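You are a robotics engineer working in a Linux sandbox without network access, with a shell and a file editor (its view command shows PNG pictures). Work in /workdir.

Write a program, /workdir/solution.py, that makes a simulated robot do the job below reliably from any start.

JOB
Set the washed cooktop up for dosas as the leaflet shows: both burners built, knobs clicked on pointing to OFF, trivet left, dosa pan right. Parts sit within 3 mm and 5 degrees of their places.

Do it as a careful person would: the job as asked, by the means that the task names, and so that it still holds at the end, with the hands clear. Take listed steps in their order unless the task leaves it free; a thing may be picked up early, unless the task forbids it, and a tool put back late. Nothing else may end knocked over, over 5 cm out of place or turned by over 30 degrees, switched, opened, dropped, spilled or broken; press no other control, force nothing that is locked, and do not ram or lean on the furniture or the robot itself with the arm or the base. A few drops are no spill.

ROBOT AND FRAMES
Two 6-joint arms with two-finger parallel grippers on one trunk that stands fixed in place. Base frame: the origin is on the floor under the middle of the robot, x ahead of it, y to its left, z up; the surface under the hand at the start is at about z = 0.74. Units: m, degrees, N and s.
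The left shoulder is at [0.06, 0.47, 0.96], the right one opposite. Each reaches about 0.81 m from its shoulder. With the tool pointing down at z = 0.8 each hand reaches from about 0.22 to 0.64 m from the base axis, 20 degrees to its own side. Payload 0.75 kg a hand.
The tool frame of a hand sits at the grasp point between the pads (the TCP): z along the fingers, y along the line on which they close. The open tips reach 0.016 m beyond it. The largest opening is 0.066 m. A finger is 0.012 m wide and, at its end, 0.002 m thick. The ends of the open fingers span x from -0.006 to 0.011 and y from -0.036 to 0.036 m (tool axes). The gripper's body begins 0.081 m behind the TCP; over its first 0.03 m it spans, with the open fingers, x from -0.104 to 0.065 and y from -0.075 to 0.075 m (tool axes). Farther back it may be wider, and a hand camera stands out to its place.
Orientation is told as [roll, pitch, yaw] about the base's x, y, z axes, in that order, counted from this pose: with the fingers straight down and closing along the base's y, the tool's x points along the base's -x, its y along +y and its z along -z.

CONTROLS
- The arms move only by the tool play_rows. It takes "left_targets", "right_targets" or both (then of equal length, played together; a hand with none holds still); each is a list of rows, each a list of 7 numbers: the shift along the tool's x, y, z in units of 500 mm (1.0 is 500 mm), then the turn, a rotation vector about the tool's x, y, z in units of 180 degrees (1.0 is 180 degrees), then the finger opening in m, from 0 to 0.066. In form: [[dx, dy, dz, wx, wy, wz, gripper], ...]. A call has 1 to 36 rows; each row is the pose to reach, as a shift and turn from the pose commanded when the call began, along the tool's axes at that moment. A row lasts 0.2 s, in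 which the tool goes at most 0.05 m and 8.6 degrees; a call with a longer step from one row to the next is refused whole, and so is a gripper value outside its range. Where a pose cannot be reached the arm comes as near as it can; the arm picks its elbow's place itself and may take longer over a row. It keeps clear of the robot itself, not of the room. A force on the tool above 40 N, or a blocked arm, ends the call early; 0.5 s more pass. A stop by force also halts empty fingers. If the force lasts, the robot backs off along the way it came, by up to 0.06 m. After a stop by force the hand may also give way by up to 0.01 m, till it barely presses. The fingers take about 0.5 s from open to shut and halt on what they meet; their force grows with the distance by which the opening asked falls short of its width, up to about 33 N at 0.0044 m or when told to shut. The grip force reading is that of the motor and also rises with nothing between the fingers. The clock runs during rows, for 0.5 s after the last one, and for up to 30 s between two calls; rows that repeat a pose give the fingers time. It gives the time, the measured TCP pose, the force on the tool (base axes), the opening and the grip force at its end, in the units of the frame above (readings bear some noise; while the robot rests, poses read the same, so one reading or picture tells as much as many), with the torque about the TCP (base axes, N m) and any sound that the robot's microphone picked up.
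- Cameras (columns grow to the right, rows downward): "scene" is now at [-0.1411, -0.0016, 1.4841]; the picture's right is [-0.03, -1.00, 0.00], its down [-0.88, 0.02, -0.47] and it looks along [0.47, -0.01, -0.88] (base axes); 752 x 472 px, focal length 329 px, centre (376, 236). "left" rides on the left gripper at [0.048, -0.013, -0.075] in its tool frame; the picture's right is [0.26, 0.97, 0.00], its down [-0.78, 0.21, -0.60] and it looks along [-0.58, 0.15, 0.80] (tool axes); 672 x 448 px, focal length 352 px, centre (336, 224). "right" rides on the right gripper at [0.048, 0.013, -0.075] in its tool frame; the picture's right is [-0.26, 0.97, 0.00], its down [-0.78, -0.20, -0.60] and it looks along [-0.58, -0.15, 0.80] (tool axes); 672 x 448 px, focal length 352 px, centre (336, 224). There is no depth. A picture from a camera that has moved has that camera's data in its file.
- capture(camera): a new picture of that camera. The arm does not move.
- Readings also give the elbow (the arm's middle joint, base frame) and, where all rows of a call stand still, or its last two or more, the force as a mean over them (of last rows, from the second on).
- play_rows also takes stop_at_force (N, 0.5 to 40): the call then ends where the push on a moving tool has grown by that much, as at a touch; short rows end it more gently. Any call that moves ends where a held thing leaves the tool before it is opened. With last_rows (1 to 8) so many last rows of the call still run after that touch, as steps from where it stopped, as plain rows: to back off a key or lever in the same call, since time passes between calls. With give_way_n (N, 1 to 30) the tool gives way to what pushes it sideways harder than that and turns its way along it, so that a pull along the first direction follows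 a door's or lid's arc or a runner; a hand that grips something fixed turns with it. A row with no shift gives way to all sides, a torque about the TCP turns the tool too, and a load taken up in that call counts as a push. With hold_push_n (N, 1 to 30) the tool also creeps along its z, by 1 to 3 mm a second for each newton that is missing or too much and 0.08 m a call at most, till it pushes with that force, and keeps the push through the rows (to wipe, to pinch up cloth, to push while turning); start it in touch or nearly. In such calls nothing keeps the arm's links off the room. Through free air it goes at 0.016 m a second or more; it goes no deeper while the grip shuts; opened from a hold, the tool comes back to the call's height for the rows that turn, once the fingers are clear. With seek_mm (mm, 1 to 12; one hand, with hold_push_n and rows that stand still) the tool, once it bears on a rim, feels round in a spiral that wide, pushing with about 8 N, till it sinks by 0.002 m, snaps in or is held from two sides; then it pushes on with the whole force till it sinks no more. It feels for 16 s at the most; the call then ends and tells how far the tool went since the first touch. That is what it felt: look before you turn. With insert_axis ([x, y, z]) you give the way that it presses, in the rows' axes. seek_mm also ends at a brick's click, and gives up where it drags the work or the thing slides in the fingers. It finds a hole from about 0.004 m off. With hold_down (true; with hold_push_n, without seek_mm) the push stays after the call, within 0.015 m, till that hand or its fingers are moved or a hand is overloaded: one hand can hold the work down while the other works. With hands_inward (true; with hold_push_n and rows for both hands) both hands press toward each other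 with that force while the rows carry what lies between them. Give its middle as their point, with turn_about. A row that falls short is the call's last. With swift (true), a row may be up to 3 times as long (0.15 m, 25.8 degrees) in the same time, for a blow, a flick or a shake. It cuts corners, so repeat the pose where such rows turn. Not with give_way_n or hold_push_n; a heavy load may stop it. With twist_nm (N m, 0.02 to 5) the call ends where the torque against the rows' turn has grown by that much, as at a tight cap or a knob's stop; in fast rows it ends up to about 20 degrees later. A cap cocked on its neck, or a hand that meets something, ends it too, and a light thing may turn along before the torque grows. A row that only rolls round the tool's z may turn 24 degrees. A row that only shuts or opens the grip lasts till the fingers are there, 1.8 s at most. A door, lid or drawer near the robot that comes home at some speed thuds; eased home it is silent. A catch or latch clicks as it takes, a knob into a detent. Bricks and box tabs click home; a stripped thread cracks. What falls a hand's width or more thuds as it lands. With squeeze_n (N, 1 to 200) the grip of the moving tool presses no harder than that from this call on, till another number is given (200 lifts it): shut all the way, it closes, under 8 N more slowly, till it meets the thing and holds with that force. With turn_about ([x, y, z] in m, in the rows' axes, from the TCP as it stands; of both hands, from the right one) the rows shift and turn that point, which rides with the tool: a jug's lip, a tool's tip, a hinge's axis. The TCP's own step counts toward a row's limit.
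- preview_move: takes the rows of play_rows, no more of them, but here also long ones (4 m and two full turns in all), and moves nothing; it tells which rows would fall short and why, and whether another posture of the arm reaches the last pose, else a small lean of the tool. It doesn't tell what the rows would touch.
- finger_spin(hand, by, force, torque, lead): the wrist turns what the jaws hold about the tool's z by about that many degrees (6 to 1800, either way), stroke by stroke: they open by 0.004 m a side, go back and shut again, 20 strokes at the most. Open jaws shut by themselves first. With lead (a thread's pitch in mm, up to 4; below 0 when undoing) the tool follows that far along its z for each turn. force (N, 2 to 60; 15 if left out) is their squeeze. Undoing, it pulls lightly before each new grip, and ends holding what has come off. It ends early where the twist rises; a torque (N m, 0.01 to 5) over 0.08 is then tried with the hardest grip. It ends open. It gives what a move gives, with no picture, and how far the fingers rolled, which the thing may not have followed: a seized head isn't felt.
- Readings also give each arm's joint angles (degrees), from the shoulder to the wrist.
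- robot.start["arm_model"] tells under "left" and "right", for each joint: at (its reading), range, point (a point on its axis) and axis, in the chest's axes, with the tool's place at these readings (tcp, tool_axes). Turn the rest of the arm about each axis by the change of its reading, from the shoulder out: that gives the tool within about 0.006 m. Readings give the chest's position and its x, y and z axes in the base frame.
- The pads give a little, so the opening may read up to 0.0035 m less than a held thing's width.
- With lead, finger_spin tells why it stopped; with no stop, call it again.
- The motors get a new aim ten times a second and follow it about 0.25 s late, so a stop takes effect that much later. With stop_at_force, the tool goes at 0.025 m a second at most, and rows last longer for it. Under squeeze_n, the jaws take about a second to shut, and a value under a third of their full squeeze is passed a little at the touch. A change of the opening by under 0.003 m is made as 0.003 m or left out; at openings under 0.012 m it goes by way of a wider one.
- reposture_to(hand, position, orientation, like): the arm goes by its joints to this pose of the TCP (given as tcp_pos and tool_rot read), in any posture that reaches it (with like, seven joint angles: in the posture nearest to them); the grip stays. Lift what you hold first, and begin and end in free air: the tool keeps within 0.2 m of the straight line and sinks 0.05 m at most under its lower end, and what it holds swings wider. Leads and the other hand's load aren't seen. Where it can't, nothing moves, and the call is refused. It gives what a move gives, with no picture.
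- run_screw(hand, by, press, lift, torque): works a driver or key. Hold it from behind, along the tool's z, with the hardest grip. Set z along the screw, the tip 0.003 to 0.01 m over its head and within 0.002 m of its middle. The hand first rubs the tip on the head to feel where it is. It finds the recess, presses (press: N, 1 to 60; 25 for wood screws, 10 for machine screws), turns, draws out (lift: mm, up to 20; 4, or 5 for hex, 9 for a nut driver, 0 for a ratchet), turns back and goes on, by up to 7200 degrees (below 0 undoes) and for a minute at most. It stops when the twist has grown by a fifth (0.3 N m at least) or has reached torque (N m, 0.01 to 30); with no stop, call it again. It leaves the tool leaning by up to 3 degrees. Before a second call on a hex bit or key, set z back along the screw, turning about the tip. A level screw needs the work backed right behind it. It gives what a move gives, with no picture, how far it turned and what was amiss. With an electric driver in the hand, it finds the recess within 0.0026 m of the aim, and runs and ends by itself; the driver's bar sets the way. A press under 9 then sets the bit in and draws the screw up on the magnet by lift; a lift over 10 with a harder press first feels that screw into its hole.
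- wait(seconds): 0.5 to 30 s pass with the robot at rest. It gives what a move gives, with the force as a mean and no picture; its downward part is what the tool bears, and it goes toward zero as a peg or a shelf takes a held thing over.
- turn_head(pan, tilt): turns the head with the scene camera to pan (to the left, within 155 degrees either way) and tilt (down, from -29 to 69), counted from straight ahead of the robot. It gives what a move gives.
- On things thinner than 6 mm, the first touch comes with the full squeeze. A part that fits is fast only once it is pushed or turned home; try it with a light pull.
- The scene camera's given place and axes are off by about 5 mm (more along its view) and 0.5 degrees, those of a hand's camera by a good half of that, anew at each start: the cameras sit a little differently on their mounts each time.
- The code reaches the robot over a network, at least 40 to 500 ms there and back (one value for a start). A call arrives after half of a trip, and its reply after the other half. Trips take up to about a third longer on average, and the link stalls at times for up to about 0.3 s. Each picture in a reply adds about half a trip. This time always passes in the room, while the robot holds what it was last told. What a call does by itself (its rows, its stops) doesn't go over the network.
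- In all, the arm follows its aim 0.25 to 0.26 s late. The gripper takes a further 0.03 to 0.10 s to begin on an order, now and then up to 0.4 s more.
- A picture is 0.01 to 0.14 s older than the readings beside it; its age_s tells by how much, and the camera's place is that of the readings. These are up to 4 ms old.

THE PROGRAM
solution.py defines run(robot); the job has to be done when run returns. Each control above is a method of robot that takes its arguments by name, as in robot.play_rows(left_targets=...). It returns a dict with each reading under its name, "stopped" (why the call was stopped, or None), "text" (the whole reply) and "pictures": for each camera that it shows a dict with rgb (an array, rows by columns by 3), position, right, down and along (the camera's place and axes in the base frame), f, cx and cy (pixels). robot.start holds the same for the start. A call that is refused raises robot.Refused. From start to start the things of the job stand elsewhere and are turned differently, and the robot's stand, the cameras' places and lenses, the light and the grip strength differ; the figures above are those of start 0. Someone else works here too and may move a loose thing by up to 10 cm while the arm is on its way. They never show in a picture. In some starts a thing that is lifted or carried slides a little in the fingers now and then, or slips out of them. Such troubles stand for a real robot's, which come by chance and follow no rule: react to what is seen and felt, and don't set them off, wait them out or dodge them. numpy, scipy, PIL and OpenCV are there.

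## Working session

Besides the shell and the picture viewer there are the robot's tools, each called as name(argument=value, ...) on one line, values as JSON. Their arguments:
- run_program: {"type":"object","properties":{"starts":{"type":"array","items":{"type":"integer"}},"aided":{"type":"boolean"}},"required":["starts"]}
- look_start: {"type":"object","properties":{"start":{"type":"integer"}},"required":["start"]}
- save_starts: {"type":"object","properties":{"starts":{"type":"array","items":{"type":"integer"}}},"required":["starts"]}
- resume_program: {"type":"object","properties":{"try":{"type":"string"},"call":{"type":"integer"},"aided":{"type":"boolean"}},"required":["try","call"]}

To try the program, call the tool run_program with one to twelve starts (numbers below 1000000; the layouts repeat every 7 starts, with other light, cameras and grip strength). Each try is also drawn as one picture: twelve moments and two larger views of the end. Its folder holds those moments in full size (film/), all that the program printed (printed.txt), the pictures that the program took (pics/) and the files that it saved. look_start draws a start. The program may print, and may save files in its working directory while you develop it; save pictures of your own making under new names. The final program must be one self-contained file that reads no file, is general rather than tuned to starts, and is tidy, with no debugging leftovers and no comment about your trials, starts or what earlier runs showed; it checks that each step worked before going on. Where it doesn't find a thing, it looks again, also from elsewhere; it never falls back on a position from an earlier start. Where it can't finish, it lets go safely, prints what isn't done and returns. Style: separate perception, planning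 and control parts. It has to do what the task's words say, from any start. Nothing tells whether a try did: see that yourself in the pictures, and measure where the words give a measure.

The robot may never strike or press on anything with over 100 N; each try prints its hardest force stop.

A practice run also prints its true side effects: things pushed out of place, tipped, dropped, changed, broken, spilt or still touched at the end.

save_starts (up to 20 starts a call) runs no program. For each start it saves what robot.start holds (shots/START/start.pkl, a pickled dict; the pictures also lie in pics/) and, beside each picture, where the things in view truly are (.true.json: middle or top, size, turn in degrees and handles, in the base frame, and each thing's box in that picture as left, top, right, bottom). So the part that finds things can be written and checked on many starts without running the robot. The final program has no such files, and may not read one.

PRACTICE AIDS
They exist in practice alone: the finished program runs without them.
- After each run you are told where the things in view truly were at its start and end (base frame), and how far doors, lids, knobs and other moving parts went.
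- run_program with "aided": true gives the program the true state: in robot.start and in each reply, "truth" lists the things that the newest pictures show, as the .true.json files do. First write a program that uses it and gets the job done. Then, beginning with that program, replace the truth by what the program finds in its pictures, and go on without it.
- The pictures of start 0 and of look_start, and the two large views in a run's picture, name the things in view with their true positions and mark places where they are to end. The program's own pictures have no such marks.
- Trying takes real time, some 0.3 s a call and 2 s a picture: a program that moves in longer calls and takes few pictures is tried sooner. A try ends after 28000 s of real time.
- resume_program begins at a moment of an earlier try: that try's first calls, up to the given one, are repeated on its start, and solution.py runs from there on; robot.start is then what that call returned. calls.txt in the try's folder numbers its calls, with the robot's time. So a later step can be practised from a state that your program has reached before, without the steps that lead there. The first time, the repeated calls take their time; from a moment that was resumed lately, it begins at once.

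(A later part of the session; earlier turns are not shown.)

```bash
cd /workdir; cat dev/pb_hands.py
```

```text
from pa_looks import *  #dev

# ======================================================================================
# Control 3: taking a part and putting it down with one hand.
# ======================================================================================

HOVER = {Cup: 0.037, Tray: 0.012, Crown: 0.015, Knob: 0.016, Support: 0.014, Trivet: 0.012}
WEIGHT = {Cup: 1.0, Tray: 0.5, Crown: 1.0, Knob: 0.2, Support: 2.3, Trivet: 1.5}
# How far a part shifts and turns in a grip, in mm and degrees about the tool's axes.
PLAY = {Cup: ((1.5, 1.5, 2), (3, 4, 4)), Tray: ((1.5, 0.5, 1.2), (1.2, 3, 3)), Crown: ((1.5, 1.5, 2), (3, 4, 4)),
        Knob: ((1.5, 1, 2), (1.2, 3, 1)), Support: ((1.5, 1.5, 2), (3, 4, 4)), Trivet: ((1.5, 1.5, 1), (1, 1, 1.5))}
DEPTH_ERROR = 0.014  # a support or trivet in the hand is this much farther from the camera than it seems
LIGHT_SQUEEZE, FULL_SQUEEZE = 16, 200
ROCKING_PUSH, KNOB_PUSHES = 9, (16, 23, 28, 33)


class Handler(Crew):
    def confirm(self, arm, part):
        """Makes sure that the part lies where it was thought to, and the same way round."""
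        view, shape = self.snap(arm), part.shape
        if not self.spot(view, part):
            self.miss(part)
            raise Setback(f"the {shape.name} is not where it was")
        if shape.period == 360:
            found = sight(view, shape, part.pose, self.world.mask_for(view, part), head_start=shape.least_lead)
            if abs(wrap(yaw_of(found.pose) - yaw_of(part.pose))) > 20:
                self.world.put(part, found.pose, leeway(shape, (4, 4, 1), 0.5, 4))
                self.spot(view, part)
                raise Setback(f"the {shape.name} is turned another way")

    def approach(self, arm, part, grip):
        """Comes to a stop just short of the grip, looking at the part on the way."""
        def stance(back):
            return backed(part.pose @ grip.taking[0], back)

        relief = Relief(self.world, [part])
        backs = [back for back in (FAR, 0.08) if joint_margin(arm.hand.joints_for(stance(back))) > 0
                 and all(room(relief, stance(share * back), OPEN) > 0.005 for share in (1, 0.7))]
        arm.opening = OPEN if backs else grip.opening
        for back in backs[:1]:
            self.travel(arm, stance(back))
            self.confirm(arm, part)
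            arm.opening = grip.opening
            arm.glide(stance(NEAR), CARRY)
        if not backs:
            self.travel(arm, stance(NEAR))
        self.confirm(arm, part)
        if np.isinf(stance_cost(arm.hand, Relief(self.world, [part]), part.pose @ grip.taking, grip.opening)):
            raise Setback("there is no room for the grip")
        arm.settle(stance(NEAR), FINGERTIP, tolerance=1.5 * MM)

    def reach_in(self, arm, tool):
        """Goes down to a grip. Fingers that have sunk too deep could hook the part, so they are drawn up again."""
        arm.glide(shifted(tool, -1.5 * MM * UP), SLOW, free=False)
        if (arm.tool - tool)[2, 3] < -4 * MM:
            log("SETBACK too deep", (arm.tool - tool)[2, 3] / MM)  #dev
            arm.settle(tool, FINGERTIP, tolerance=2.5 * MM, height_tolerance=3 * MM)
        log("at grip", difference(tool, arm.tool) / U6, "dz", (arm.tool - tool)[2, 3] / MM)  #dev
        if difference(tool, arm.tool)[2] < -4.5 * MM:
            raise Setback("the fingers have met something")

    def holds(self, arm, grip):
        """Whether the fingers are shut on the part, and it hasn't swung round between them since."""
        fits = abs(arm.gap - grip.width) < min(6 * MM, 0.5 * grip.width)
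        return arm.opening == 0 and fits and arm.gap > arm.first_gap - 2.5 * MM

    def check_hold(self, arm, grip):
        if not self.holds(arm, grip):
            raise Setback("the grip doesn't hold")

    def rock(self, arm, part, grip):
        """Grips lightly with the fingertips pressed on the table, and rocks through the grip's poses."""
        self.reach_in(arm, part.pose @ grip.taking[0])
        arm.load = -ROCKING_PUSH
        arm.glide(shifted(part.pose @ grip.taking[0], -2 * MM * UP), CREEP, free=False)
        arm.set_opening(0, rows=6, squeeze_n=LIGHT_SQUEEZE)
        log("rock from", difference(part.pose @ grip.taking[0], arm.tool) / U6, arm.gap / MM)  #dev
        self.check_hold(arm, grip)
        start = shifted(arm.tool, -MM * UP) @ inverse(grip.taking[0])
        arm.follow([leg_through(arm.hand, start @ grip.taking)], 1.5 * CREEP, free=False)
        log("rocked", difference(part.pose @ grip.taking[-1], arm.tool) / U6, arm.gap / MM)  #dev

    def take(self, arm, part, grip):
        world = self.world
        self.approach(arm, part, grip)
        log_truth(self, part, "before")  #dev
        if len(grip.taking) > 1:
            self.rock(arm, part, grip)
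            held = inverse(grip.holding)
        else:
            self.reach_in(arm, part.pose @ grip.taking[0])
            held = inverse(arm.tool) @ part.pose @ grip.taking[0] @ inverse(grip.holding)
        arm.set_opening(0, rows=4, squeeze_n=FULL_SQUEEZE)
        log("gap", arm.gap / MM, self.link.readings[arm.name + "_gripper_force"])  #dev
        self.check_hold(arm, grip)
        aside = way_out(Relief(world, [part]), part.shape, part.pose)
        part.shape, part.fallen = part.shape.guises[0], False
        world.put(part, held, slack(held, *PLAY[type(part.shape)]), arm.hand)
        arm.load = WEIGHT[type(part.shape)]
        log("aside", aside / MM)  #dev
        steps = [0 * UP, EASE, aside + 2 * MM * UP, aside + 0.028 * UP]
        arm.follow([leg_through(arm.hand, [shifted(arm.tool, step) for step in steps])], SLOW)
        self.check_hold(arm, grip)
        self.spot(self.snap(arm), part)
        log("gap", arm.gap / MM, "in hand", difference(inverse(grip.holding), part.pose) / U6, self.link.readings[arm.name + "_contact_force"])  #dev
        log_truth(self, part, "lifted")  #dev

    def look(self, arm, part):
        return self.spot(self.get_bearings(arm), part)

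    def put(self, arm, part, seat, grip):
        """Brings the held part to a seat (in the cooktop's frame) and lets go of it."""
        world, kind = self.world, type(part.shape)
        touching = seat @ grip.leaving[0] @ inverse(grip.holding)

        def stance(height):
            return shifted(world.cooktop.pose @ touching, height * UP) @ inverse(part.pose)

        self.travel(arm, stance(HOVER[kind] + 0.02), carried=part, pace=CARRY)
        world.loosen(part, slack(part.pose, (1, 0.3, 0.7), (0.5, 0.75 * PLAY[kind][1][1], 0.5)))
        self.look(arm, part)
        log("gap", arm.gap / MM, "in hand", difference(inverse(grip.holding), part.pose) / U6, self.link.readings[arm.name + "_contact_force"])  #dev
        arm.glide(stance(HOVER[kind]), SLOW)
        world.loosen(part, slack(part.pose, 0.3, 0.3))
        self.look(arm, part)
        self.check_hold(arm, grip)
        log_truth(self, part, "hover")  #dev
        if kind is Knob and abs(seat[0, 3] - Cooktop.DIAL_X) < MM:
            self.thread(arm, part, stance, grip)
            self.click(arm, part, KNOB_PUSHES if grip.width < 0.02 else ())
        elif kind in (Support, Trivet):
            sight = stance(0)[:3, :3] @ (part.pose - arm.hand.mount)[:3, 3]
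            self.lay(arm, part, shifted(stance(0), -DEPTH_ERROR * sight * [1, 1, 0]))
        else:
            self.land(arm, part, stance, grip)
        self.snap(arm); log_truth(self, part, "down")  #dev
        self.let_go(arm, part, seat, grip)

    def land(self, arm, part, stance, grip):
        kind = type(part.shape)
        arm.settle(stance(HOVER[kind]), part.pose[:3, 3])
        landing = stance(-2 * MM) @ inverse(grip.leaving[0]) @ grip.leaving
        arm.follow([leg_through(arm.hand, [arm.tool, *landing])], SLOW if kind is Cup else CREEP, free=False)
        log("down", (arm.tool @ part.pose - landing[-1] @ part.pose)[:3, 3] / MM - 2 * UP, difference(landing[-1], arm.tool)[3:] / DEG, self.link.readings[arm.name + "_contact_force"])  #dev
        if (arm.tool @ part.pose - landing[-1] @ part.pose)[2, 3] > 9 * MM:
            raise Setback(f"the {part.shape.name} doesn't go down")
        arm.relax()

    def lay(self, arm, part, tool, height=2.5 * MM):
        """Holds the part true just over its seat, so that it settles straight down when the fingers open.
        The lead that the arm takes on against a touch is not kept, as it would drive a finger into the part."""
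        target, bias = shifted(tool, height * UP), arm.bias
        arm.glide(target, CREEP, free=False)
        arm.settle(target, part.pose[:3, 3], tolerance=0.7 * MM, height_tolerance=2 * MM, tries=6)
        arm.bias = bias
        log("laid", (arm.tool @ part.pose - tool @ part.pose)[:3, 3] / MM, difference(tool, arm.tool)[3:] / DEG)  #dev

    def thread(self, arm, knob, stance, grip):
        """Lowers a knob over its spindle, trying again a little to each side if need be, and turns it true."""
        for aside in (0 * UP, 0 * UP, *rim_points(2.2 * MM, 0, 6, arc=(0, 300))):
            arm.settle(shifted(stance(HOVER[Knob]), aside), knob.pose[:3, 3], tolerance=0.6 * MM)
            self.link.sounds = ""
            arm.glide(shifted(stance(7 * MM), aside), CREEP, free=False)
            arm.load = -4
            arm.glide(shifted(stance(2 * MM), aside), CREEP, free=False)
            log("thread", (arm.tool @ knob.pose - stance(0) @ knob.pose)[:3, 3] / MM, yaw_of(arm.tool @ inverse(stance(0))), self.link.readings[arm.name + "_contact_force"])  #dev
            on_spindle = (arm.tool @ knob.pose - stance(0) @ knob.pose)[2, 3] < 6.5 * MM
            if not on_spindle:
                log("SETBACK in thread", aside / MM)  #dev
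                arm.load = 0.0
                arm.glide(shifted(stance(HOVER[Knob]), aside), CREEP)
            self.world.loosen(knob, slack(knob.pose, 0.7, (0.7, 2, 0.7)))
            self.look(arm, knob)
            if on_spindle:
                return self.turn_true(arm, knob, stance(0) @ knob.pose)
            self.check_hold(arm, grip)
        raise Setback("the knob doesn't go onto its spindle")

    def turn_true(self, arm, knob, goal):
        """Turns a knob about its spindle until it points as the goal does."""
        for _ in range(3):
            where = arm.tool @ knob.pose
            angle = wrap(yaw_of(goal) - yaw_of(where))
            log("turn true", angle, self.link.readings[arm.name + "_wrist_torque"])  #dev
            if abs(angle) < 1:
                return
            arm.glide(hinge(where[:3, 3], rot_z(angle)) @ arm.tool, CREEP, free=False)

    def click(self, arm, knob, pushes):
        """Pushes a knob down, harder each time, until it is heard to snap on."""
        def snapped():
            return "snap" in self.link.sounds or "click" in self.link.sounds

        tool = arm.tool
        for push in pushes:
            if not snapped():
                arm.load = -push
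                arm.glide(shifted(tool, -MM * UP), CREEP, free=False)
                self.link.call("wait", seconds=0.5)
                log("press", push, (arm.tool - tool)[:3, 3] / MM, self.link.readings[arm.name + "_contact_force"], self.link.sounds)  #dev
        arm.relax()
        if snapped():
            self.clicked.add(knob)

    def let_go(self, arm, part, seat, grip):
        self.expect_at(part, seat)
        arm.set_opening(grip.opening, rows=4, squeeze_n=FULL_SQUEEZE)
        arm.load = 0.0
        arm.glide(backed(arm.tool, NEAR), SLOW)

    def expect_at(self, part, seat):
        self.world.put(part, self.world.cooktop.pose @ seat, leeway(part.shape, (3, 3, 0.6), 0.6, 3))

    def adjust(self, arm, part, seat, grip, via=()):
        """Corrects a part by what it was seen to be off from above. The slanting view from the grip is less true,
        so it only tells how far the part has been moved since. It is lifted, or slid `via` shifts from its seat."""
        world, kind = self.world, type(part.shape)
        correction = world.cooktop.pose @ seat @ inverse(part.pose)
        self.approach(arm, part, grip)
        self.reach_in(arm, part.pose @ grip.holding)
        world.loosen(part, leeway(part.shape, 2, 1, 1))
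        self.spot(self.snap(arm), part)
        goal, held = correction @ part.pose, inverse(arm.tool) @ part.pose
        log_truth(self, part, "before")  #dev
        arm.set_opening(0, rows=4, squeeze_n=FULL_SQUEEZE)
        self.check_hold(arm, grip)
        world.put(part, held, slack(held, *PLAY[kind]), arm.hand)
        if kind is not Knob and not via:
            arm.load = WEIGHT[kind]
            arm.glide(shifted(arm.tool, 5 * MM * UP), CREEP, free=False)
        self.spot(self.snap(arm), part)
        log("gap", arm.gap / MM, "moved in hand", difference(held, part.pose) / U6); log_truth(self, part, "lifted")  #dev
        if kind is Knob:
            self.link.sounds = ""
            self.turn_true(arm, part, goal)
            self.click(arm, part, KNOB_PUSHES)
        else:
            for shift in via:
                self.lay(arm, part, shifted(goal, shift) @ inverse(part.pose), 0)
                self.snap(arm); log_truth(self, part, "via")  #dev
            self.lay(arm, part, goal @ inverse(part.pose), 0 if via else 1.5 * MM)
        self.snap(arm); log_truth(self, part, "down")  #dev
        self.let_go(arm, part, seat, grip)

    def reach_into_well(self, arm, tool, opening):
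        """Goes by the cooktop alone, as a tray is not seen well from close by."""
        arm.opening = opening
        self.travel(arm, backed(self.world.cooktop.pose @ tool, NEAR))
        self.get_bearings(arm)
        arm.settle(backed(self.world.cooktop.pose @ tool, NEAR), FINGERTIP)
        self.reach_in(arm, self.world.cooktop.pose @ tool)

    def reseat(self, arm, tray, seat, grip):
        """Lifts a tray out of its well and lays it in again, without turning it."""
        self.reach_into_well(arm, seat @ grip.taking[0], grip.opening)
        arm.set_opening(0, rows=4, squeeze_n=FULL_SQUEEZE)
        log("gap", arm.gap / MM, "well"); self.snap(arm); log_truth(self, tray, "gripped")  #dev
        self.check_hold(arm, grip)
        landing = self.world.cooktop.pose @ seat @ grip.leaving
        over = shifted(landing[0], EASE)
        arm.follow([leg_through(arm.hand, [arm.tool, raised(arm.hand, arm.tool, over[2, 3]), over])], SLOW)
        arm.settle(over, FINGERTIP)
        log("gap", arm.gap / MM, "over"); self.snap(arm); log_truth(self, tray, "over")  #dev
        arm.follow([leg_through(arm.hand, [arm.tool, *landing])], CREEP, free=False)
        log("gap", arm.gap / MM, "down"); self.snap(arm); log_truth(self, tray, "down")  #dev
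        self.let_go(arm, tray, seat, grip)

    def centre(self, arm, tray, seat, grip, overshoot):
        """Pushes a tray to the middle of its well, backward and then forward, with the open fingers in its hole.
        It aims past the middle by a share of what the tray is off."""
        off = (inverse(self.world.cooktop.pose) @ tray.pose - seat)[:3, 3] * [1, 1, 0]
        aimed = shifted(seat, -overshoot * off)

        def stance(shift=0):
            return self.world.cooktop.pose @ aimed @ shifted(grip.holding, shift)

        self.reach_into_well(arm, aimed @ grip.holding, OPEN)
        ahead = unit((grip.taking[1] - grip.taking[0])[:3, 3])
        for way, spare in ((-ahead, 0), (ahead, 1.4 * MM)):
            for share in (0.7, 0.9, 1, 1):
                here = inverse(self.world.cooktop.pose @ aimed) @ arm.tool
                gone, stroke = (here - grip.holding)[:3, 3], centring_stroke(here, way) - spare
                if stroke > 0.8 * MM:
                    rise = gone[2] / 2 * UP
                    stroke = centring_stroke(shifted(here, -rise), way) - spare
                    arm.glide(stance((gone @ way + share * stroke) * way + rise), CREEP)
                here = inverse(self.world.cooktop.pose @ aimed) @ arm.tool; log("stroke", way @ ahead, "spare", centring_stroke(here, way) / MM, "along", (here - grip.holding)[:3, 3] @ ahead / MM, "aside", (here - grip.holding)[:3, 3] @ np.cross(UP, ahead) / MM, "z", (here - grip.holding)[2, 3] / MM)  #dev
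            self.snap(arm); log_truth(self, tray, "stroke"); log("ahead", ahead, "seat", (self.world.cooktop.pose @ seat)[:3, 3] / MM)  #dev
        arm.glide(stance(), CREEP)
        arm.glide(backed(stance(), NEAR), SLOW)
        self.expect_at(tray, seat)

    def back_off(self, arm):
        """Opens the hand, after lowering what it still holds onto whatever is under it, and draws it back."""
        for part in self.world.parts:
            if part.holder is arm.hand:
                if arm.gap > 2 * MM:
                    drop = Relief(self.world).above(apply(arm.tool @ part.pose, part.shape.skin), 0).min()
                    with suppress(Setback):
                        arm.glide(shifted(arm.tool, -max(drop, 0) * UP), SLOW, free=False)
                part.pose = arm.tool @ part.pose
                self.miss(part, fallen=True)
        arm.load, arm.bias = 0.0, np.zeros(6)
        gripped = arm.opening == 0
        if gripped:
            arm.set_opening(max(arm.gap + 0.014, arm.former_opening), rows=4, squeeze_n=FULL_SQUEEZE)
        if gripped or Relief(self.world).above(apply(arm.tool, FINGERTIP), 0.03) < 0.02:
            with suppress(Setback):
                arm.glide(backed(arm.tool, NEAR + 0.005), SLOW)
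```

```bash
cd /workdir; cat dev/p8_grips.py
```

```text
from p7_paths import *  #dev

# ======================================================================================
# Planning 2: which hand takes a part, how, and where it puts it.
# ======================================================================================

HALF_TIP = 0.0048
NEAR, FAR = 0.04, 0.12  # how far the hand stands back from a grip to look at the part


@dataclass
class Grip:
    """Tool poses in a part's frame: those it goes through in `taking` the part, the one it has while `holding` it,
    and those for `leaving` it, from the first touch on. The fingers hold at the gap `width`, and they come and go
    with the gap `opening`."""
    taking: list
    holding: np.ndarray
    leaving: list
    width: float
    opening: float
    cost: float

    def turned(self, angle):
        spin = flat_pose(0, 0, 0, angle)
        return replace(self, taking=[spin @ tool for tool in self.taking], holding=spin @ self.holding,
                       leaving=[spin @ tool for tool in self.leaving])


def backed(tool, distance):
    return shifted(tool, -distance * tool[:3, 2])


def grips(point, heading, width, opening, tilts, lean=0.0, depth=0.0):
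    """Grips across `heading`, tilted about the closing line and leaning along it; lengths in mm.
    The fingertips go `depth` past the point or, with no depth, down to its height."""
    found = []
    for tilt in tilts:
        for spin in (0, 180):
            axes = rot_z(heading) @ rot_x(lean) @ tool_facing(0, tilt, spin)
            tip = np.multiply(point, MM) + (depth * MM * axes[:, 2] if depth else HALF_TIP * abs(axes[2, 0]) * UP)
            tool = pose(tip - axes @ FINGERTIP, axes)
            found.append(Grip([tool], tool, [tool], width * MM, opening * MM, (tilt / 25) ** 2))
    return found


def tray_grips(spin):
    """A tray's inner lip lies flat on the table. Rocking about the inner fingertip raises that side of the tray and
    works the lip up the pad. A tray hangs square to the fingers, so a hand that has to tilt to reach its place
    lands it on one edge and lets it swing flat between the fingers."""
    def raising(x, z, angle):
        return hinge(np.array([x, 0, z]) * MM, rot_y(-angle))

    def taking(tilt):
        tool = grips((68, 0, 0), 90, 43, 52, (tilt,))[spin].holding
        return [raising(46.5, 0, angle) @ tool for angle in np.linspace(0, 23, 7)]

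    def leaving(tilt):
        lip, rim, edge = apply(landed, np.array([(46.5, 0, 2), (89.5, 0, 10.5), (0, -87 * np.sign(tilt), 9)]) * MM)
        swings = [hinge(lip, turn(unit(rim - lip) * angle * DEG)) for angle in np.linspace(tilt, 0, 5 if tilt else 1)]
        creep = np.array([0, 0.11 * MM * tilt, 0])
        return [shifted(swings[0] @ landed @ holding, edge - apply(swing, edge) - creep) for swing in swings]

    holding = grips((66.5, 0, 7), 90, 43, 52, (0,), lean=-17, depth=11.2)[spin].holding @ pose((1.5 * MM, 0, 0))
    landed = raising(-88, 12, 3.5)
    takings = [(taking(tilt), (tilt / 7) ** 2) for tilt in (0, -5, 5, -10, 10)]
    leavings = [(leaving(tilt), (tilt / 20) ** 2) for tilt in range(-30, 31, 5)]
    return [Grip(take, holding, leave, 43 * MM, 52 * MM, first + last)
            for take, first in takings for leave, last in leavings]


def well_grips(tilt):
    """In a well there is room under a tray's lip, and the outer fingertip rests on the cooktop.
    The tray may swing square to the fingers, so it is lowered as if it were hinged on its low edge."""
    arc = [np.array([0, 87 * np.sign(tilt) * (math.cos(angle) - 1), 87 * abs(math.sin(angle)) + 1.5]) * MM
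           for angle in np.linspace(tilt, 0, 5) * DEG]
    return [replace(grip, leaving=[shifted(grip.holding, step) for step in arc])
            for grip in grips((66.5, 0, 3.3), 90, 43, 52, (tilt,), lean=-17)]


def cup_grips(tilts):
    return grips((0, 0, 55), 0, 57.4, 66, tilts, depth=10)


def crown_grips(tilts):
    return grips((0, 0, 0.5), 0, 56.8, 66, tilts)


def support_grips(tilts):
    return grips((71, 0, 24), 90, 53.5, 66, tilts, depth=12)


def trivet_grips(tilts):
    sides = (((48.2, -7, 0.5), 90), ((-48.4, -6, 0.5), 90), ((0, 42.7, 0.5), 0), ((0, -42.8, 0.5), 0))
    return [grip for point, heading in sides for grip in grips(point, heading, 17, 29, tilts)]


def last_resort(spares):
    """Grips that are less sure, for when the others don't reach."""
    return [replace(grip, cost=grip.cost + 6) for grip in spares]


GRIPS = {
    Cup: cup_grips(range(0, 41, 5)),
    ToppledCup: [replace(grip, taking=[CUP_ON_ITS_SIDE @ flat_pose(0, 0, 0, roll) @ grip.holding],
                         cost=((tilt - 50) / 25) ** 2 + (roll / 15) ** 2)
                 for tilt in range(30, 86, 5) for grip in cup_grips([tilt]) for roll in range(-30, 31, 15)],
    Crown: crown_grips(range(0, 36, 5)) + last_resort(crown_grips((40, 45))),
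    Knob: grips((0, 0, 20.5), 0, 12, 24, range(-24, 25, 8)) + last_resort(
        [grip for heading in range(0, 180, 15) for grip in grips((0, 0, 2), heading, 42, 54, (-20, 0, 20))]),
    Tray: tray_grips(0) + tray_grips(1),
    Support: support_grips(range(-30, 31, 6)) + last_resort(support_grips((-48, -42, -36, 36, 42, 48))),
    Trivet: trivet_grips(range(-24, 25, 8)) + last_resort(trivet_grips((-40, -32, 32, 40))),
}
BY_THE_STEM = [replace(grip, holding=inverse(CUP_ON_ITS_SIDE) @ grip.holding, cost=grip.cost + (lean / 20) ** 2)
               for lean in range(-30, 31, 15) for grip in grips((-23, 0, 19), 0, 30, 42, range(0, 51, 10), lean, 8)]
RESEATING = [grip for tilt in range(-40, 41, 5) for grip in well_grips(tilt)]
# The open fingers go down on either side of the cup, into the tray's hole, and push its lip to and fro.
CENTRING = [replace(grip, taking=[grip.holding, shifted(grip.holding, (0.018, 0, 0))])
            for grip in grips((3, 0, -6.5), 0, 66, 66, range(0, 46, 5))]


def centring_stroke(tool, way):
    """How far the open fingers go this way until they touch the lip of a tray that sits in the frame's middle."""
    points = apply(tool, finger_points(OPEN, np.linspace(0, 0.3, 35)))
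    points = points[points[:, 2] < max(Tray.LIP_TOP, points[:, 2].min() + MM)]
    aside = points @ np.cross(way, UP)
    return (np.sqrt(np.maximum(Tray.HOLE ** 2 - aside ** 2, 0)) - points @ way).min()


def room(relief, tool, opening):
    """How near the gripper comes to anything, but for its fingertips to what lies under them."""
    body, fingers = apply(tool, BODY), apply(tool, finger_points(opening))
    for berth in (0.0175, 0.0125, 0.0075, 0.005, 0.0025):
        if relief.above(body, berth).min() > berth and relief.above(fingers, berth).min() > -0.008:
            return berth
    return 0.0


def posture_cost(joints):
    """Prefers postures far from the joints' ends and with a bent elbow, which is the steadier."""
    margin = joint_margin(joints)
    return np.inf if margin < 1 else (max(12 - margin, 0) / 6) ** 2 + (max(58 - joints[ELBOW], 0) / 14) ** 2


def stance_cost(hand, relief, tools, opening):
    """How awkward it is to come to the first of these tool poses and to leave from the last; infinite if impossible."""
    cost = posture_cost(hand.joints_for(tools[0]))
    if np.isfinite(cost):
        cost = (cost + posture_cost(hand.joints_for(shifted(tools[-1], 0.04 * UP)))) / 2
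    if not np.isfinite(cost):
        return np.inf
    tools = [backed(tools[0], NEAR), backed(tools[0], NEAR / 2), *tools[:-2:3], *tools[-2:]]
    leg = leg_through(hand, tools)
    if leg is None or min(map(joint_margin, leg)) < 0:
        return np.inf
    least = min(room(relief, tool, opening) for tool in tools)
    return cost + (0.01 / least) ** 2 if least else np.inf


@dataclass
class Move:
    hand: Hand
    grip: Grip
    goal: np.ndarray
    cost: float


class Stances:
    """For a part's pose: the cheapest of its like turns for each hand and grip, as (cost, turn)."""

    def __init__(self, relief, shape, part_pose):
        self.relief, self.shape, self.pose, self.known = relief, shape, part_pose, {}
        self.eased = shifted(part_pose, way_out(relief, shape, part_pose))

    def cost(self, hand, grip, tools):
        placed = [*(self.pose @ tools), self.eased @ tools[-1]]
        return stance_cost(hand, self.relief, placed, grip.opening)

    def best(self, hand, grip, taking):
        tools = grip.taking if taking else grip.leaving[::-1]
        key = (hand, np.array(tools).tobytes())
            self.known[key] = min((self.cost(hand, grip, flat_pose(0, 0, 0, angle) @ tools), angle)
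                                  for angle in range(0, 360, self.shape.period or 10))


def best_move(hands, source, target, choice=None):
    """The cheapest way to bring a part from one pose to another with a single grip."""
    best = Move(None, None, None, np.inf)
    for hand in hands:
        if max(norm(end.pose[:3, 3] - hand.linkage.shoulder) for end in (source, target)) > 0.85:
            continue
        for grip in choice or GRIPS[type(source.shape)]:
            leaving, last_turn = target.best(hand, grip, taking=False)
            if grip.cost + leaving < best.cost:
                taking, first_turn = source.best(hand, grip, taking=True)
                if grip.cost + leaving + taking < best.cost:
                    goal = target.pose @ flat_pose(0, 0, 0, last_turn - first_turn)
                    best = Move(hand, grip.turned(first_turn), goal, grip.cost + leaving + taking)
    return best


def plan_move(world, part, goal, stopovers, detour=6.0):
    """The next move toward the goal: straight there, or to a stopover for another grip or the other hand."""
    relief, hands, upright = Relief(world, [part]), world.hands.values(), part.shape.guises[0]
    source, target = Stances(relief, part.shape, part.pose), Stances(relief, upright, goal)
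    best = best_move(hands, source, target)
    for stopover in stopovers if best.cost > detour + 4 else ():
        middle = Stances(relief, upright, stopover)
        first = best_move(hands, source, middle)
        if first.cost + detour < best.cost:
            cost = first.cost + detour + best_move(hands, middle, target).cost
            best = replace(first, cost=cost) if cost < best.cost else best
    return best if np.isfinite(best.cost) else None


def cheapest(moves):
    return min((move for move in moves if np.isfinite(move.cost)), key=lambda move: move.cost, default=None)


def plan_clearing(world, cup, goal, stopovers):
    """Where a toppled cup's body can't be got at, it is first moved by its stem to a stopover, still lying."""
    relief, hands = Relief(world, [cup]), world.hands.values()
    source, target, moves = Stances(relief, cup.shape, cup.pose), Stances(relief, Cup(), goal), []
    for stopover in stopovers:
        middle = Stances(relief, cup.shape, stopover)
        first = best_move(hands, source, middle, BY_THE_STEM)
        if np.isfinite(first.cost):
            moves.append(replace(first, cost=first.cost + best_move(hands, middle, target).cost))
    return cheapest(moves)


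def plan_reseating(world, tray, goal):
    """The best hand and grip for lifting a tray out of its well. Off the middle, its rim drops into the well
    and catches there; on the opposite side it stands high enough to be gripped."""
    relief, off, moves = Relief(world, [tray]), (inverse(goal) @ tray.pose)[:3, 3] * [1, 1, 0], []
    for hand, grip, angle in product(world.hands.values(), RESEATING, range(-180, 180, 10)):
        grip = grip.turned(math.atan2(off[1], off[0]) / DEG + angle)
        grip.taking = [shifted(grip.holding, off)]
        costs = [stance_cost(hand, relief, goal @ tools, grip.opening) for tools in (grip.taking, grip.leaving[::-1])]
        moves.append(Move(hand, grip, goal, grip.cost + sum(costs) + (angle / 40) ** 2))
    return cheapest(moves)


def plan_adjustment(world, part, goal):
    """The best hand and grip for shifting a part that already lies close to its goal."""
    kind = type(part.shape)
    stances = Stances(Relief(world, world.parts), part.shape, goal) if kind is Tray else Stances(
        Relief(world, [part]), part.shape, part.pose)
    turned = yaw_of(inverse(goal) @ part.pose)
    like, moves = turned - wrap(turned, kind.period) if kind.period else 0, []
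    for hand, grip in product(world.hands.values(), CENTRING if kind is Tray else GRIPS[kind]):
        cost, angle = stances.best(hand, grip, taking=True)
        moves.append(Move(hand, grip.turned(angle), goal @ flat_pose(0, 0, 0, like), grip.cost + cost))
    return cheapest(moves)
```

```bash
cd /workdir; python3 - <<'E'
import glob,re
n=0
for d in sorted(glob.glob('runs/*')):
    if int(d[5:8])<60: continue
    try: L=open(d+'/log.txt').read().split('\n')
    except: continue
    cur=''
    for l in L:
        if '=====' in l:
            cur=l
            if 'drip tray' in l and 'adjust' not in l: n+=1
        if 'SETBACK' in l and 'drip tray' in cur: print(d[5:],cur.split('=====')[1][:70],'|',l[:110])
print(n)
E
```

```text
063_start19  left drip tray left  tilt 5 32.2 w 43 cost 6.12 goal [ -0.  135.  -10 | [86 246s] SETBACK the drip tray is not where it was
064_start22  right drip tray right  tilt 0 22.8 w 43 cost 1.45 goal [   0.  -135.  | [122 358s] SETBACK the drip tray is not where it was
064_start23  right drip tray right  tilt 0 36.1 w 43 cost 4.51 goal [   0.  -135.  | [129 344s] SETBACK in put the hand is blocked 42.9
066_start31  right drip tray right  tilt 0 25.3 w 43 cost 1.55 goal [   0.  -135.  | [134 364s] SETBACK in put stopped in row 9 (right hand): the held thing left the tool; the commanded pose is n
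066_start31  right drip tray right  tilt 0 25.3 w 43 cost 1.55 goal [   0.  -135.  | [135 365s] SETBACK stopped in row 9 (right hand): the held thing left the tool; the commanded pose is now the 
066_start31  right drip tray right  tilt 0 25.3 w 43 cost 1.56 goal [   0.  -135.  | [153 404s] SETBACK in put stopped in row 7 (right hand): the held thing left the tool; the commanded pose is n
066_start31  right drip tray right  tilt 0 25.3 w 43 cost 1.56 goal [   0.  -135.  | [154 406s] SETBACK stopped in row 7 (right hand): the held thing left the tool; the commanded pose is now the 
066_start35  left drip tray left  tilt 5 32.2 w 43 cost 6.39 goal [ -0.  135.  -10 | [82 230s] SETBACK the drip tray is not where it was
072_start38  left drip tray left  tilt 5 32.2 w 43 cost 6.12 goal [  0.  135.  -10 | [96 272s] SETBACK in put stopped in row 16 (left hand): the force on the tool passed its limit at 40 N (the re
072_start38  left drip tray left  tilt 5 32.2 w 43 cost 6.12 goal [  0.  135.  -10 | [97 273s] SETBACK stopped in row 16 (left hand): the force on the tool passed its limit at 40 N (the readings 
073_start45  left drip tray left  tilt 5 32.2 w 43 cost 6.15 goal [  0.  135.  -10 | [97 274s] SETBACK in put the grip doesn't hold 24.4
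073_start45  left drip tray left  tilt 5 32.2 w 43 cost 6.15 goal [  0.  135.  -10 | [98 275s] SETBACK the grip doesn't hold
073_start45  left drip tray left  tilt 5 32.2 w 43 cost 6.15 goal [  0.  135.  -10 | [105 292s] SETBACK no grip on the drip tray is in reach
073_start45  left drip tray left  tilt 5 32.2 w 43 cost 6.15 goal [  0.  135.  -10 | [107 296s] SETBACK no grip on the drip tray is in reach
073_start45  left drip tray left  tilt 5 32.2 w 43 cost 6.15 goal [  0.  135.  -10 | [109 299s] SETBACK no grip on the drip tray is in reach
073_start45  left drip tray left  tilt 5 32.2 w 43 cost 6.15 goal [  0.  135.  -10 | [111 302s] SETBACK no grip on the drip tray is in reach
073_start45  left drip tray left  tilt 5 32.2 w 43 cost 6.15 goal [  0.  135.  -10 | [113 305s] SETBACK no grip on the drip tray is in reach
073_start45  left drip tray left  tilt 5 32.2 w 43 cost 6.15 goal [  0.  135.  -10 | [115 308s] SETBACK no grip on the drip tray is in reach
073_start45  left drip tray left  tilt 5 32.2 w 43 cost 6.15 goal [  0.  135.  -10 | [117 312s] SETBACK no grip on the drip tray is in reach
073_start45  left drip tray left  tilt 5 32.2 w 43 cost 6.15 goal [  0.  135.  -10 | [119 315s] SETBACK no grip on the drip tray is in reach
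073_start45  left drip tray left  tilt 5 32.2 w 43 cost 6.15 goal [  0.  135.  -10 | [121 318s] SETBACK no grip on the drip tray is in reach
073_start45  left drip tray left  tilt 5 32.2 w 43 cost 6.15 goal [  0.  135.  -10 | [123 322s] SETBACK no grip on the drip tray is in reach
073_start45  left drip tray left  tilt 5 32.2 w 43 cost 6.15 goal [  0.  135.  -10 | [125 325s] SETBACK no grip on the drip tray is in reach
073_start56  left drip tray left  tilt 5 36.1 w 43 cost 6.43 goal [  0.  135.  -10 | [77 213s] SETBACK the drip tray is not where it was
074_start0  left drip tray left adjust tilt 40 40 w 66 cost 9.32 goal [  0.  135. | [109 317s] SETBACK the fingers have met something
074_start0  left drip tray left adjust tilt 40 40 w 66 cost 9.31 goal [ -0.  135. | [118 336s] SETBACK the fingers have met something
074_start0  left drip tray left adjust tilt 40 40 w 66 cost 9.33 goal [  0.  135. | [124 349s] SETBACK the fingers have met something
074_start0  left drip tray left adjust tilt 40 40 w 66 cost 9.34 goal [ -0.  135. | [130 362s] SETBACK the fingers have met something
074_start0  left drip tray left adjust tilt 40 40 w 66 cost 9.36 goal [  0.  135. | [135 373s] SETBACK the fingers have met something
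074_start0  left drip tray left adjust tilt 40 40 w 66 cost 9.37 goal [  0.  135. | [139 382s] SETBACK the fingers have met something
074_start0  left drip tray left adjust tilt 40 40 w 66 cost 9.38 goal [  0.  135. | [144 393s] SETBACK the fingers have met something
074_start0  left drip tray left adjust tilt 40 40 w 66 cost 9.39 goal [ -0.  135. | [150 405s] SETBACK the fingers have met something
074_start0  left drip tray left adjust tilt 40 40 w 66 cost 9.41 goal [ -0.  135. | [155 416s] SETBACK the fingers have met something
074_start0  left drip tray left adjust tilt 40 40 w 66 cost 9.41 goal [  0.  135. | [160 428s] SETBACK the fingers have met something
074_start0  left drip tray left adjust tilt 40 40 w 66 cost 9.4 goal [ -0.  135.  | [164 436s] SETBACK the fingers have met something
074_start0  left drip tray left adjust tilt 40 40 w 66 cost 9.4 goal [  0.  135.  | [168 445s] SETBACK the fingers have met something
074_start0  left drip tray left adjust tilt 40 40 w 66 cost 9.4 goal [  0.  135.  | [182 482s] SETBACK in put there is no clear way 41.3
074_start0  left drip tray left adjust tilt 40 40 w 66 cost 9.4 goal [  0.  135.  | [184 486s] SETBACK in put there is no clear way 41.3
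074_start0  left drip tray left adjust tilt 40 40 w 66 cost 9.4 goal [  0.  135.  | [186 490s] SETBACK in put there is no clear way 41.3
074_start1  left drip tray left adjust tilt 30 30 w 66 cost 2.15 goal [  0.  135. | [105 280s] SETBACK stopped in row 6 (left hand): the force on the tool passed its limit at 40 N (the readings 
074_start1  left drip tray left adjust tilt 30 30 w 66 cost 2.11 goal [ -0.  135. | [127 333s] SETBACK stopped in row 7 (left hand): the force on the tool passed its limit at 40 N (the readings 
074_start1  left drip tray left adjust tilt 30 30 w 66 cost 2.13 goal [ -0.  135. | [139 364s] SETBACK stopped in row 8 (left hand): the force on the tool passed its limit at 40 N (the readings 
074_start1  left drip tray left adjust tilt 30 30 w 66 cost 2.13 goal [  0.  135. | [151 395s] SETBACK stopped in row 8 (left hand): the force on the tool passed its limit at 40 N (the readings 
074_start1  left drip tray left adjust tilt 30 30 w 66 cost 2.12 goal [  0.  135. | [165 430s] SETBACK stopped in row 9 (left hand): the force on the tool passed its limit at 40 N (the readings 
074_start1  left drip tray left adjust tilt 30 30 w 66 cost 2.12 goal [ -0.  135. | [176 458s] SETBACK stopped in row 8 (left hand): the force on the tool passed its limit at 40 N (the readings 
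074_start1  left drip tray left adjust tilt 30 30 w 66 cost 2.12 goal [ -0.  135. | [190 494s] SETBACK stopped in row 9 (left hand): the force on the tool passed its limit at 40 N (the readings 
074_start1  left drip tray left adjust tilt 30 30 w 66 cost 2.12 goal [  0.  135. | [205 530s] SETBACK stopped in row 8 (left hand): the force on the tool passed its limit at 40 N (the readings 
074_start1  left drip tray left adjust tilt 30 30 w 66 cost 2.12 goal [  0.  135. | [219 565s] SETBACK stopped in row 8 (left hand): the force on the tool passed its limit at 40 N (the readings 
074_start1  left drip tray left adjust tilt 30 30 w 66 cost 2.15 goal [  0.  135. | [244 630s] SETBACK too deep -4.14
074_start1  left drip tray left adjust tilt 30 30 w 66 cost 2.15 goal [  0.  135. | [250 641s] SETBACK stopped in row 8 (left hand): the force on the tool passed its limit at 40 N (the readings 
074_start1  right drip tray right adjust tilt 15 15 w 66 cost 0.968 goal [   0.   | [284 721s] SETBACK stopped in row 7 (right hand): the force on the tool passed its limit at 40 N (the readings
074_start1  right drip tray right adjust tilt 15 15 w 66 cost 0.826 goal [  -0.   | [311 790s] SETBACK stopped in row 7 (right hand): the force on the tool passed its limit at 40 N (the readings
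074_start2  left drip tray left adjust tilt 35 35 w 66 cost 2.92 goal [  0.  135. | [181 456s] SETBACK stopped in row 8 (left hand): the force on the tool passed its limit at 40 N (the readings 
074_start2  left drip tray left adjust tilt 35 35 w 66 cost 2.95 goal [  0.  135. | [195 491s] SETBACK stopped in row 10 (left hand): the force on the tool passed its limit at 40 N (the readings
074_start2  left drip tray left adjust tilt 35 35 w 66 cost 2.87 goal [  0.  135. | [229 572s] SETBACK stopped in row 8 (left hand): the force on the tool passed its limit at 40 N (the readings 
074_start2  left drip tray left adjust tilt 35 35 w 66 cost 2.89 goal [ -0.  135. | [245 612s] SETBACK stopped in row 9 (left hand): the force on the tool passed its limit at 40 N (the readings 
074_start2  left drip tray left adjust tilt 35 35 w 66 cost 2.88 goal [  0.  135. | [261 651s] SETBACK stopped in row 7 (left hand): the force on the tool passed its limit at 40 N (the readings 
074_start2  left drip tray left adjust tilt 35 35 w 66 cost 2.88 goal [  0.  135. | [294 731s] SETBACK stopped in row 6 (left hand): the force on the tool passed its limit at 40 N (the readings 
074_start2  right drip tray right adjust tilt 30 30 w 66 cost 2.5 goal [   0.  -1 | [327 806s] SETBACK stopped in row 11 (right hand): the force on the tool passed its limit at 40 N (the reading
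074_start2  right drip tray right adjust tilt 30 30 w 66 cost 2.47 goal [   0.  - | [332 817s] SETBACK the fingers have met something
074_start2  right drip tray right adjust tilt 30 30 w 66 cost 2.64 goal [   0.  - | [356 874s] SETBACK stopped in row 7 (right hand): the force on the tool passed its limit at 40 N (the readings
074_start2  right drip tray right adjust tilt 30 30 w 66 cost 2.62 goal [   0.  - | [372 914s] SETBACK stopped in row 6 (right hand): the force on the tool passed its limit at 40 N (the readings
074_start2  right drip tray right adjust tilt 30 30 w 66 cost 2.56 goal [  -0.  - | [404 993s] SETBACK stopped in row 6 (right hand): the force on the tool passed its limit at 40 N (the readings
074_start2  right drip tray right adjust tilt 30 30 w 66 cost 2.58 goal [   0.  - | [420 1033s] SETBACK stopped in row 6 (right hand): the force on the tool passed its limit at 40 N (the reading
074_start2  right drip tray right adjust tilt 30 30 w 66 cost 2.46 goal [   0.  - | [442 1092s] SETBACK too deep -4.14
074_start2  right drip tray right adjust tilt 30 30 w 66 cost 2.46 goal [   0.  - | [449 1106s] SETBACK stopped in row 7 (right hand): the force on the tool passed its limit at 40 N (the reading
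074_start2  right drip tray right adjust tilt 30 30 w 66 cost 2.44 goal [  -0.  - | [462 1139s] SETBACK stopped in row 7 (right hand): the force on the tool passed its limit at 40 N (the reading
074_start2  right drip tray right adjust tilt 30 30 w 66 cost 2.44 goal [   0.  - | [475 1172s] SETBACK stopped in row 9 (right hand): the force on the tool passed its limit at 40 N (the reading
074_start3  right drip tray right adjust tilt 20 20 w 66 cost 1.01 goal [   0.  - | [340 990s] SETBACK stopped in row 6 (right hand): the force on the tool passed its limit at 40 N (the readings
074_start3  right drip tray right adjust tilt 20 20 w 66 cost 1.01 goal [  -0.  - | [349 1010s] SETBACK stopped in row 7 (right hand): the force on the tool passed its limit at 40 N (the reading
074_start3  right drip tray right adjust tilt 20 20 w 66 cost 0.998 goal [   0.   | [372 1071s] SETBACK too deep -4.1
074_start3  right drip tray right adjust tilt 20 20 w 66 cost 0.998 goal [   0.   | [379 1086s] SETBACK stopped in row 7 (right hand): the force on the tool passed its limit at 40 N (the reading
074_start3  right drip tray right adjust tilt 20 20 w 66 cost 0.975 goal [   0.   | [399 1141s] SETBACK too deep -4.01
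074_start3  right drip tray right adjust tilt 20 20 w 66 cost 0.975 goal [   0.   | [408 1162s] SETBACK stopped in row 8 (right hand): the force on the tool passed its limit at 40 N (the reading
074_start3  right drip tray right adjust tilt 20 20 w 66 cost 0.994 goal [   0.   | [428 1213s] SETBACK stopped in row 7 (right hand): the force on the tool passed its limit at 40 N (the reading
074_start3  right drip tray right adjust tilt 20 20 w 66 cost 0.996 goal [   0.   | [442 1245s] SETBACK stopped in row 7 (right hand): the force on the tool passed its limit at 40 N (the reading
074_start3  right drip tray right adjust tilt 20 20 w 66 cost 0.995 goal [   0.   | [457 1281s] SETBACK stopped in row 8 (right hand): the force on the tool passed its limit at 40 N (the reading
074_start3  right drip tray right adjust tilt 20 20 w 66 cost 0.995 goal [   0.   | [469 1310s] SETBACK stopped in row 9 (right hand): the force on the tool passed its limit at 40 N (the reading
074_start3  right drip tray right adjust tilt 20 20 w 66 cost 0.994 goal [   0.   | [483 1343s] SETBACK stopped in row 6 (right hand): the force on the tool passed its limit at 40 N (the reading
074_start4  left drip tray left adjust tilt 30 30 w 66 cost 2.78 goal [  0.  135. | [138 393s] SETBACK stopped in row 7 (left hand): the force on the tool passed its limit at 40 N (the readings 
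074_start4  left drip tray left adjust tilt 30 30 w 66 cost 2.8 goal [  0.  135.  | [151 428s] SETBACK stopped in row 8 (left hand): the force on the tool passed its limit at 40 N (the readings 
074_start5  left drip tray left adjust tilt 30 30 w 66 cost 2.19 goal [  0.  135. | [112 308s] SETBACK stopped in row 7 (left hand): the force on the tool passed its limit at 40 N (the readings 
074_start5  left drip tray left adjust tilt 30 30 w 66 cost 2.19 goal [  0.  135. | [123 332s] SETBACK stopped in row 8 (left hand): the force on the tool passed its limit at 40 N (the readings 
074_start5  right drip tray right adjust tilt 15 15 w 66 cost 0.952 goal [   0.   | [243 625s] SETBACK stopped in row 9 (right hand): the force on the tool passed its limit at 40 N (the readings
075_start0  right drip tray right  tilt 26 25.3 w 43 cost 2.98 goal [   0.  -135. | [192 515s] SETBACK the grip doesn't hold
075_start0  right drip tray right  tilt 26 25.3 w 43 cost 2.67 goal [   0.  -135. | [207 549s] SETBACK the grip doesn't hold
075_start0  right drip tray right  tilt 26 25.3 w 43 cost 2.89 goal [   0.  -135. | [221 579s] SETBACK the grip doesn't hold
075_start0  right drip tray right  tilt 26 25.3 w 43 cost 3.03 goal [  -0.  -135. | [240 619s] SETBACK in put the grip doesn't hold 39
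075_start0  right drip tray right  tilt 26 25.3 w 43 cost 3.03 goal [  -0.  -135. | [241 620s] SETBACK the grip doesn't hold
075_start1  left drip tray left  tilt 38.4 32.2 w 43 cost 7.91 goal [  0.  135.   | [134 353s] SETBACK stopped in row 10 (left hand): the held thing left the tool; the commanded pose is now the 
075_start2  left drip tray left  tilt 34.1 36.1 w 43 cost 7.97 goal [  0.  135.   | [134 344s] SETBACK in put there is no clear way 42.9
075_start2  left drip tray left  tilt 34.1 36.1 w 43 cost 7.97 goal [  0.  135.   | [136 348s] SETBACK in put there is no clear way 42.9
075_start2  left drip tray left  tilt 34.1 36.1 w 43 cost 7.97 goal [  0.  135.   | [138 351s] SETBACK in put there is no clear way 42.9
075_start2  left drip tray left  tilt 34.1 36.1 w 43 cost 7.97 goal [  0.  135.   | [150 376s] SETBACK no grip on the drip tray is in reach
075_start2  left drip tray left  tilt 34.1 36.1 w 43 cost 7.97 goal [  0.  135.   | [152 383s] SETBACK no grip on the drip tray is in reach
075_start2  left drip tray left  tilt 34.1 36.1 w 43 cost 7.97 goal [  0.  135.   | [155 396s] SETBACK no grip on the drip tray is in reach
075_start2  left drip tray left  tilt 34.1 36.1 w 43 cost 7.97 goal [  0.  135.   | [157 400s] SETBACK no grip on the drip tray is in reach
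075_start2  left drip tray left  tilt 34.1 36.1 w 43 cost 7.97 goal [  0.  135.   | [159 403s] SETBACK no grip on the drip tray is in reach
075_start2  left drip tray left  tilt 34.1 36.1 w 43 cost 7.97 goal [  0.  135.   | [161 407s] SETBACK no grip on the drip tray is in reach
075_start2  left drip tray left  tilt 34.1 36.1 w 43 cost 7.97 goal [  0.  135.   | [164 420s] SETBACK no grip on the drip tray is in reach
075_start3  left drip tray left  tilt 34.1 36.1 w 43 cost 7.71 goal [  0.  135.   | [144 421s] SETBACK in put stopped in row 21 (left hand): the held thing left the tool; the commanded pose is n
076_start0  left drip tray left adjust reseat tilt 38.4 38.4 w 43 cost 5.95 goal  | [127 352s] SETBACK stopped in row 8 (left hand): the held thing left the tool; the commanded pose is now the m
076_start0  left drip tray left adjust reseat tilt 34.1 34.1 w 43 cost 5.1 goal [ | [138 380s] SETBACK stopped in row 9 (left hand): the held thing left the tool; the commanded pose is now the m
077_start62  left drip tray left  deliver tilt 5 28.5 w 43 cost 5.96 goal [  0.  1 | [78 222s] SETBACK the drip tray is not where it was
077_start67  left drip tray left  deliver tilt 0 36.1 w 43 cost 4.54 goal [  0.  1 | [76 245s] SETBACK the drip tray is not where it was
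088_start74  left drip tray left  deliver tilt 0 36.1 w 43 cost 4.57 goal [  0.  1 |     log("SETBACK", why())  #dev
088_start76  left drip tray left adjust centre tilt 30 30 w 66 cost 1.97 goal [  0 | [106 286s] SETBACK too deep -4.09
089_start70  left drip tray left  deliver tilt 5 36.1 w 43 cost 6.43 goal [  0.  1 | [83 266s] SETBACK the drip tray is not where it was
089_start73  left drip tray left  deliver tilt 5 32.2 w 43 cost 6.14 goal [  0.  1 | [112 318s] SETBACK in put the grip doesn't hold 23.4
089_start73  left drip tray left  deliver tilt 5 32.2 w 43 cost 6.14 goal [  0.  1 | [113 319s] SETBACK the grip doesn't hold
089_start80  right drip tray right  deliver tilt 0 25.3 w 43 cost 1.56 goal [   0. | [131 360s] SETBACK the grip doesn't hold
089_start80  right drip tray right  deliver tilt 0 25.3 w 43 cost 1.56 goal [   0. | [136 371s] SETBACK no grip on the drip tray is in reach
089_start80  right drip tray right  deliver tilt 0 25.3 w 43 cost 1.56 goal [   0. | [138 375s] SETBACK no grip on the drip tray is in reach
089_start80  right drip tray right  deliver tilt 0 25.3 w 43 cost 1.56 goal [   0. | [140 379s] SETBACK no grip on the drip tray is in reach
089_start80  right drip tray right  deliver tilt 0 25.3 w 43 cost 1.56 goal [   0. | [142 383s] SETBACK no grip on the drip tray is in reach
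089_start80  right drip tray right  deliver tilt 0 25.3 w 43 cost 1.56 goal [   0. | [144 387s] SETBACK no grip on the drip tray is in reach
089_start80  right drip tray right  deliver tilt 0 25.3 w 43 cost 1.56 goal [   0. | [146 391s] SETBACK no grip on the drip tray is in reach
089_start80  right drip tray right  deliver tilt 0 25.3 w 43 cost 1.56 goal [   0. | [148 395s] SETBACK no grip on the drip tray is in reach
089_start80  right drip tray right  deliver tilt 0 25.3 w 43 cost 1.56 goal [   0. | [150 399s] SETBACK no grip on the drip tray is in reach
089_start80  right drip tray right  deliver tilt 0 25.3 w 43 cost 1.56 goal [   0. | [152 402s] SETBACK no grip on the drip tray is in reach
089_start80  right drip tray right  deliver tilt 0 25.3 w 43 cost 1.56 goal [   0. | [154 407s] SETBACK no grip on the drip tray is in reach
090_start86  left drip tray left adjust centre tilt 35 35 w 66 cost 2.87 goal [  0 | [107 325s] SETBACK too deep -4.15
090_start94  right drip tray right  deliver tilt 0 25.3 w 43 cost 1.56 goal [   0. | [125 359s] SETBACK the drip tray is not where it was
093_start105  left drip tray left  deliver tilt 5 36.1 w 43 cost 6.43 goal [  0.  1 | [81 259s] SETBACK the drip tray is not where it was
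094_start100  left drip tray left  deliver tilt 0 36.1 w 43 cost 4.85 goal [  0.  1 | [91 282s] SETBACK in put stopped in row 9 (left hand): the held thing left the tool; the commanded pose is now
094_start100  left drip tray left  deliver tilt 0 36.1 w 43 cost 4.85 goal [  0.  1 | [92 283s] SETBACK stopped in row 9 (left hand): the held thing left the tool; the commanded pose is now the me
095_start119  left drip tray left adjust reseat tilt 38.4 38.4 w 43 cost 8.34 goal  | [173 512s] SETBACK the grip doesn't hold
096_start121  right drip tray right  deliver tilt 0 36.1 w 43 cost 4.49 goal [  -0. | [102 291s] SETBACK the drip tray is not where it was
096_start122  left drip tray left  deliver tilt 5 32.2 w 43 cost 6.15 goal [  0.  1 | [84 245s] SETBACK the drip tray is not where it was
096_start122  left drip tray left  deliver tilt 0 32.2 w 43 cost 19.8 goal [  0.  1 | [90 258s] SETBACK there is no room for the grip
096_start122  left drip tray left  deliver tilt 10 32.2 w 43 cost 21.9 goal [ -0.   | [101 287s] SETBACK the grip doesn't hold
289
```

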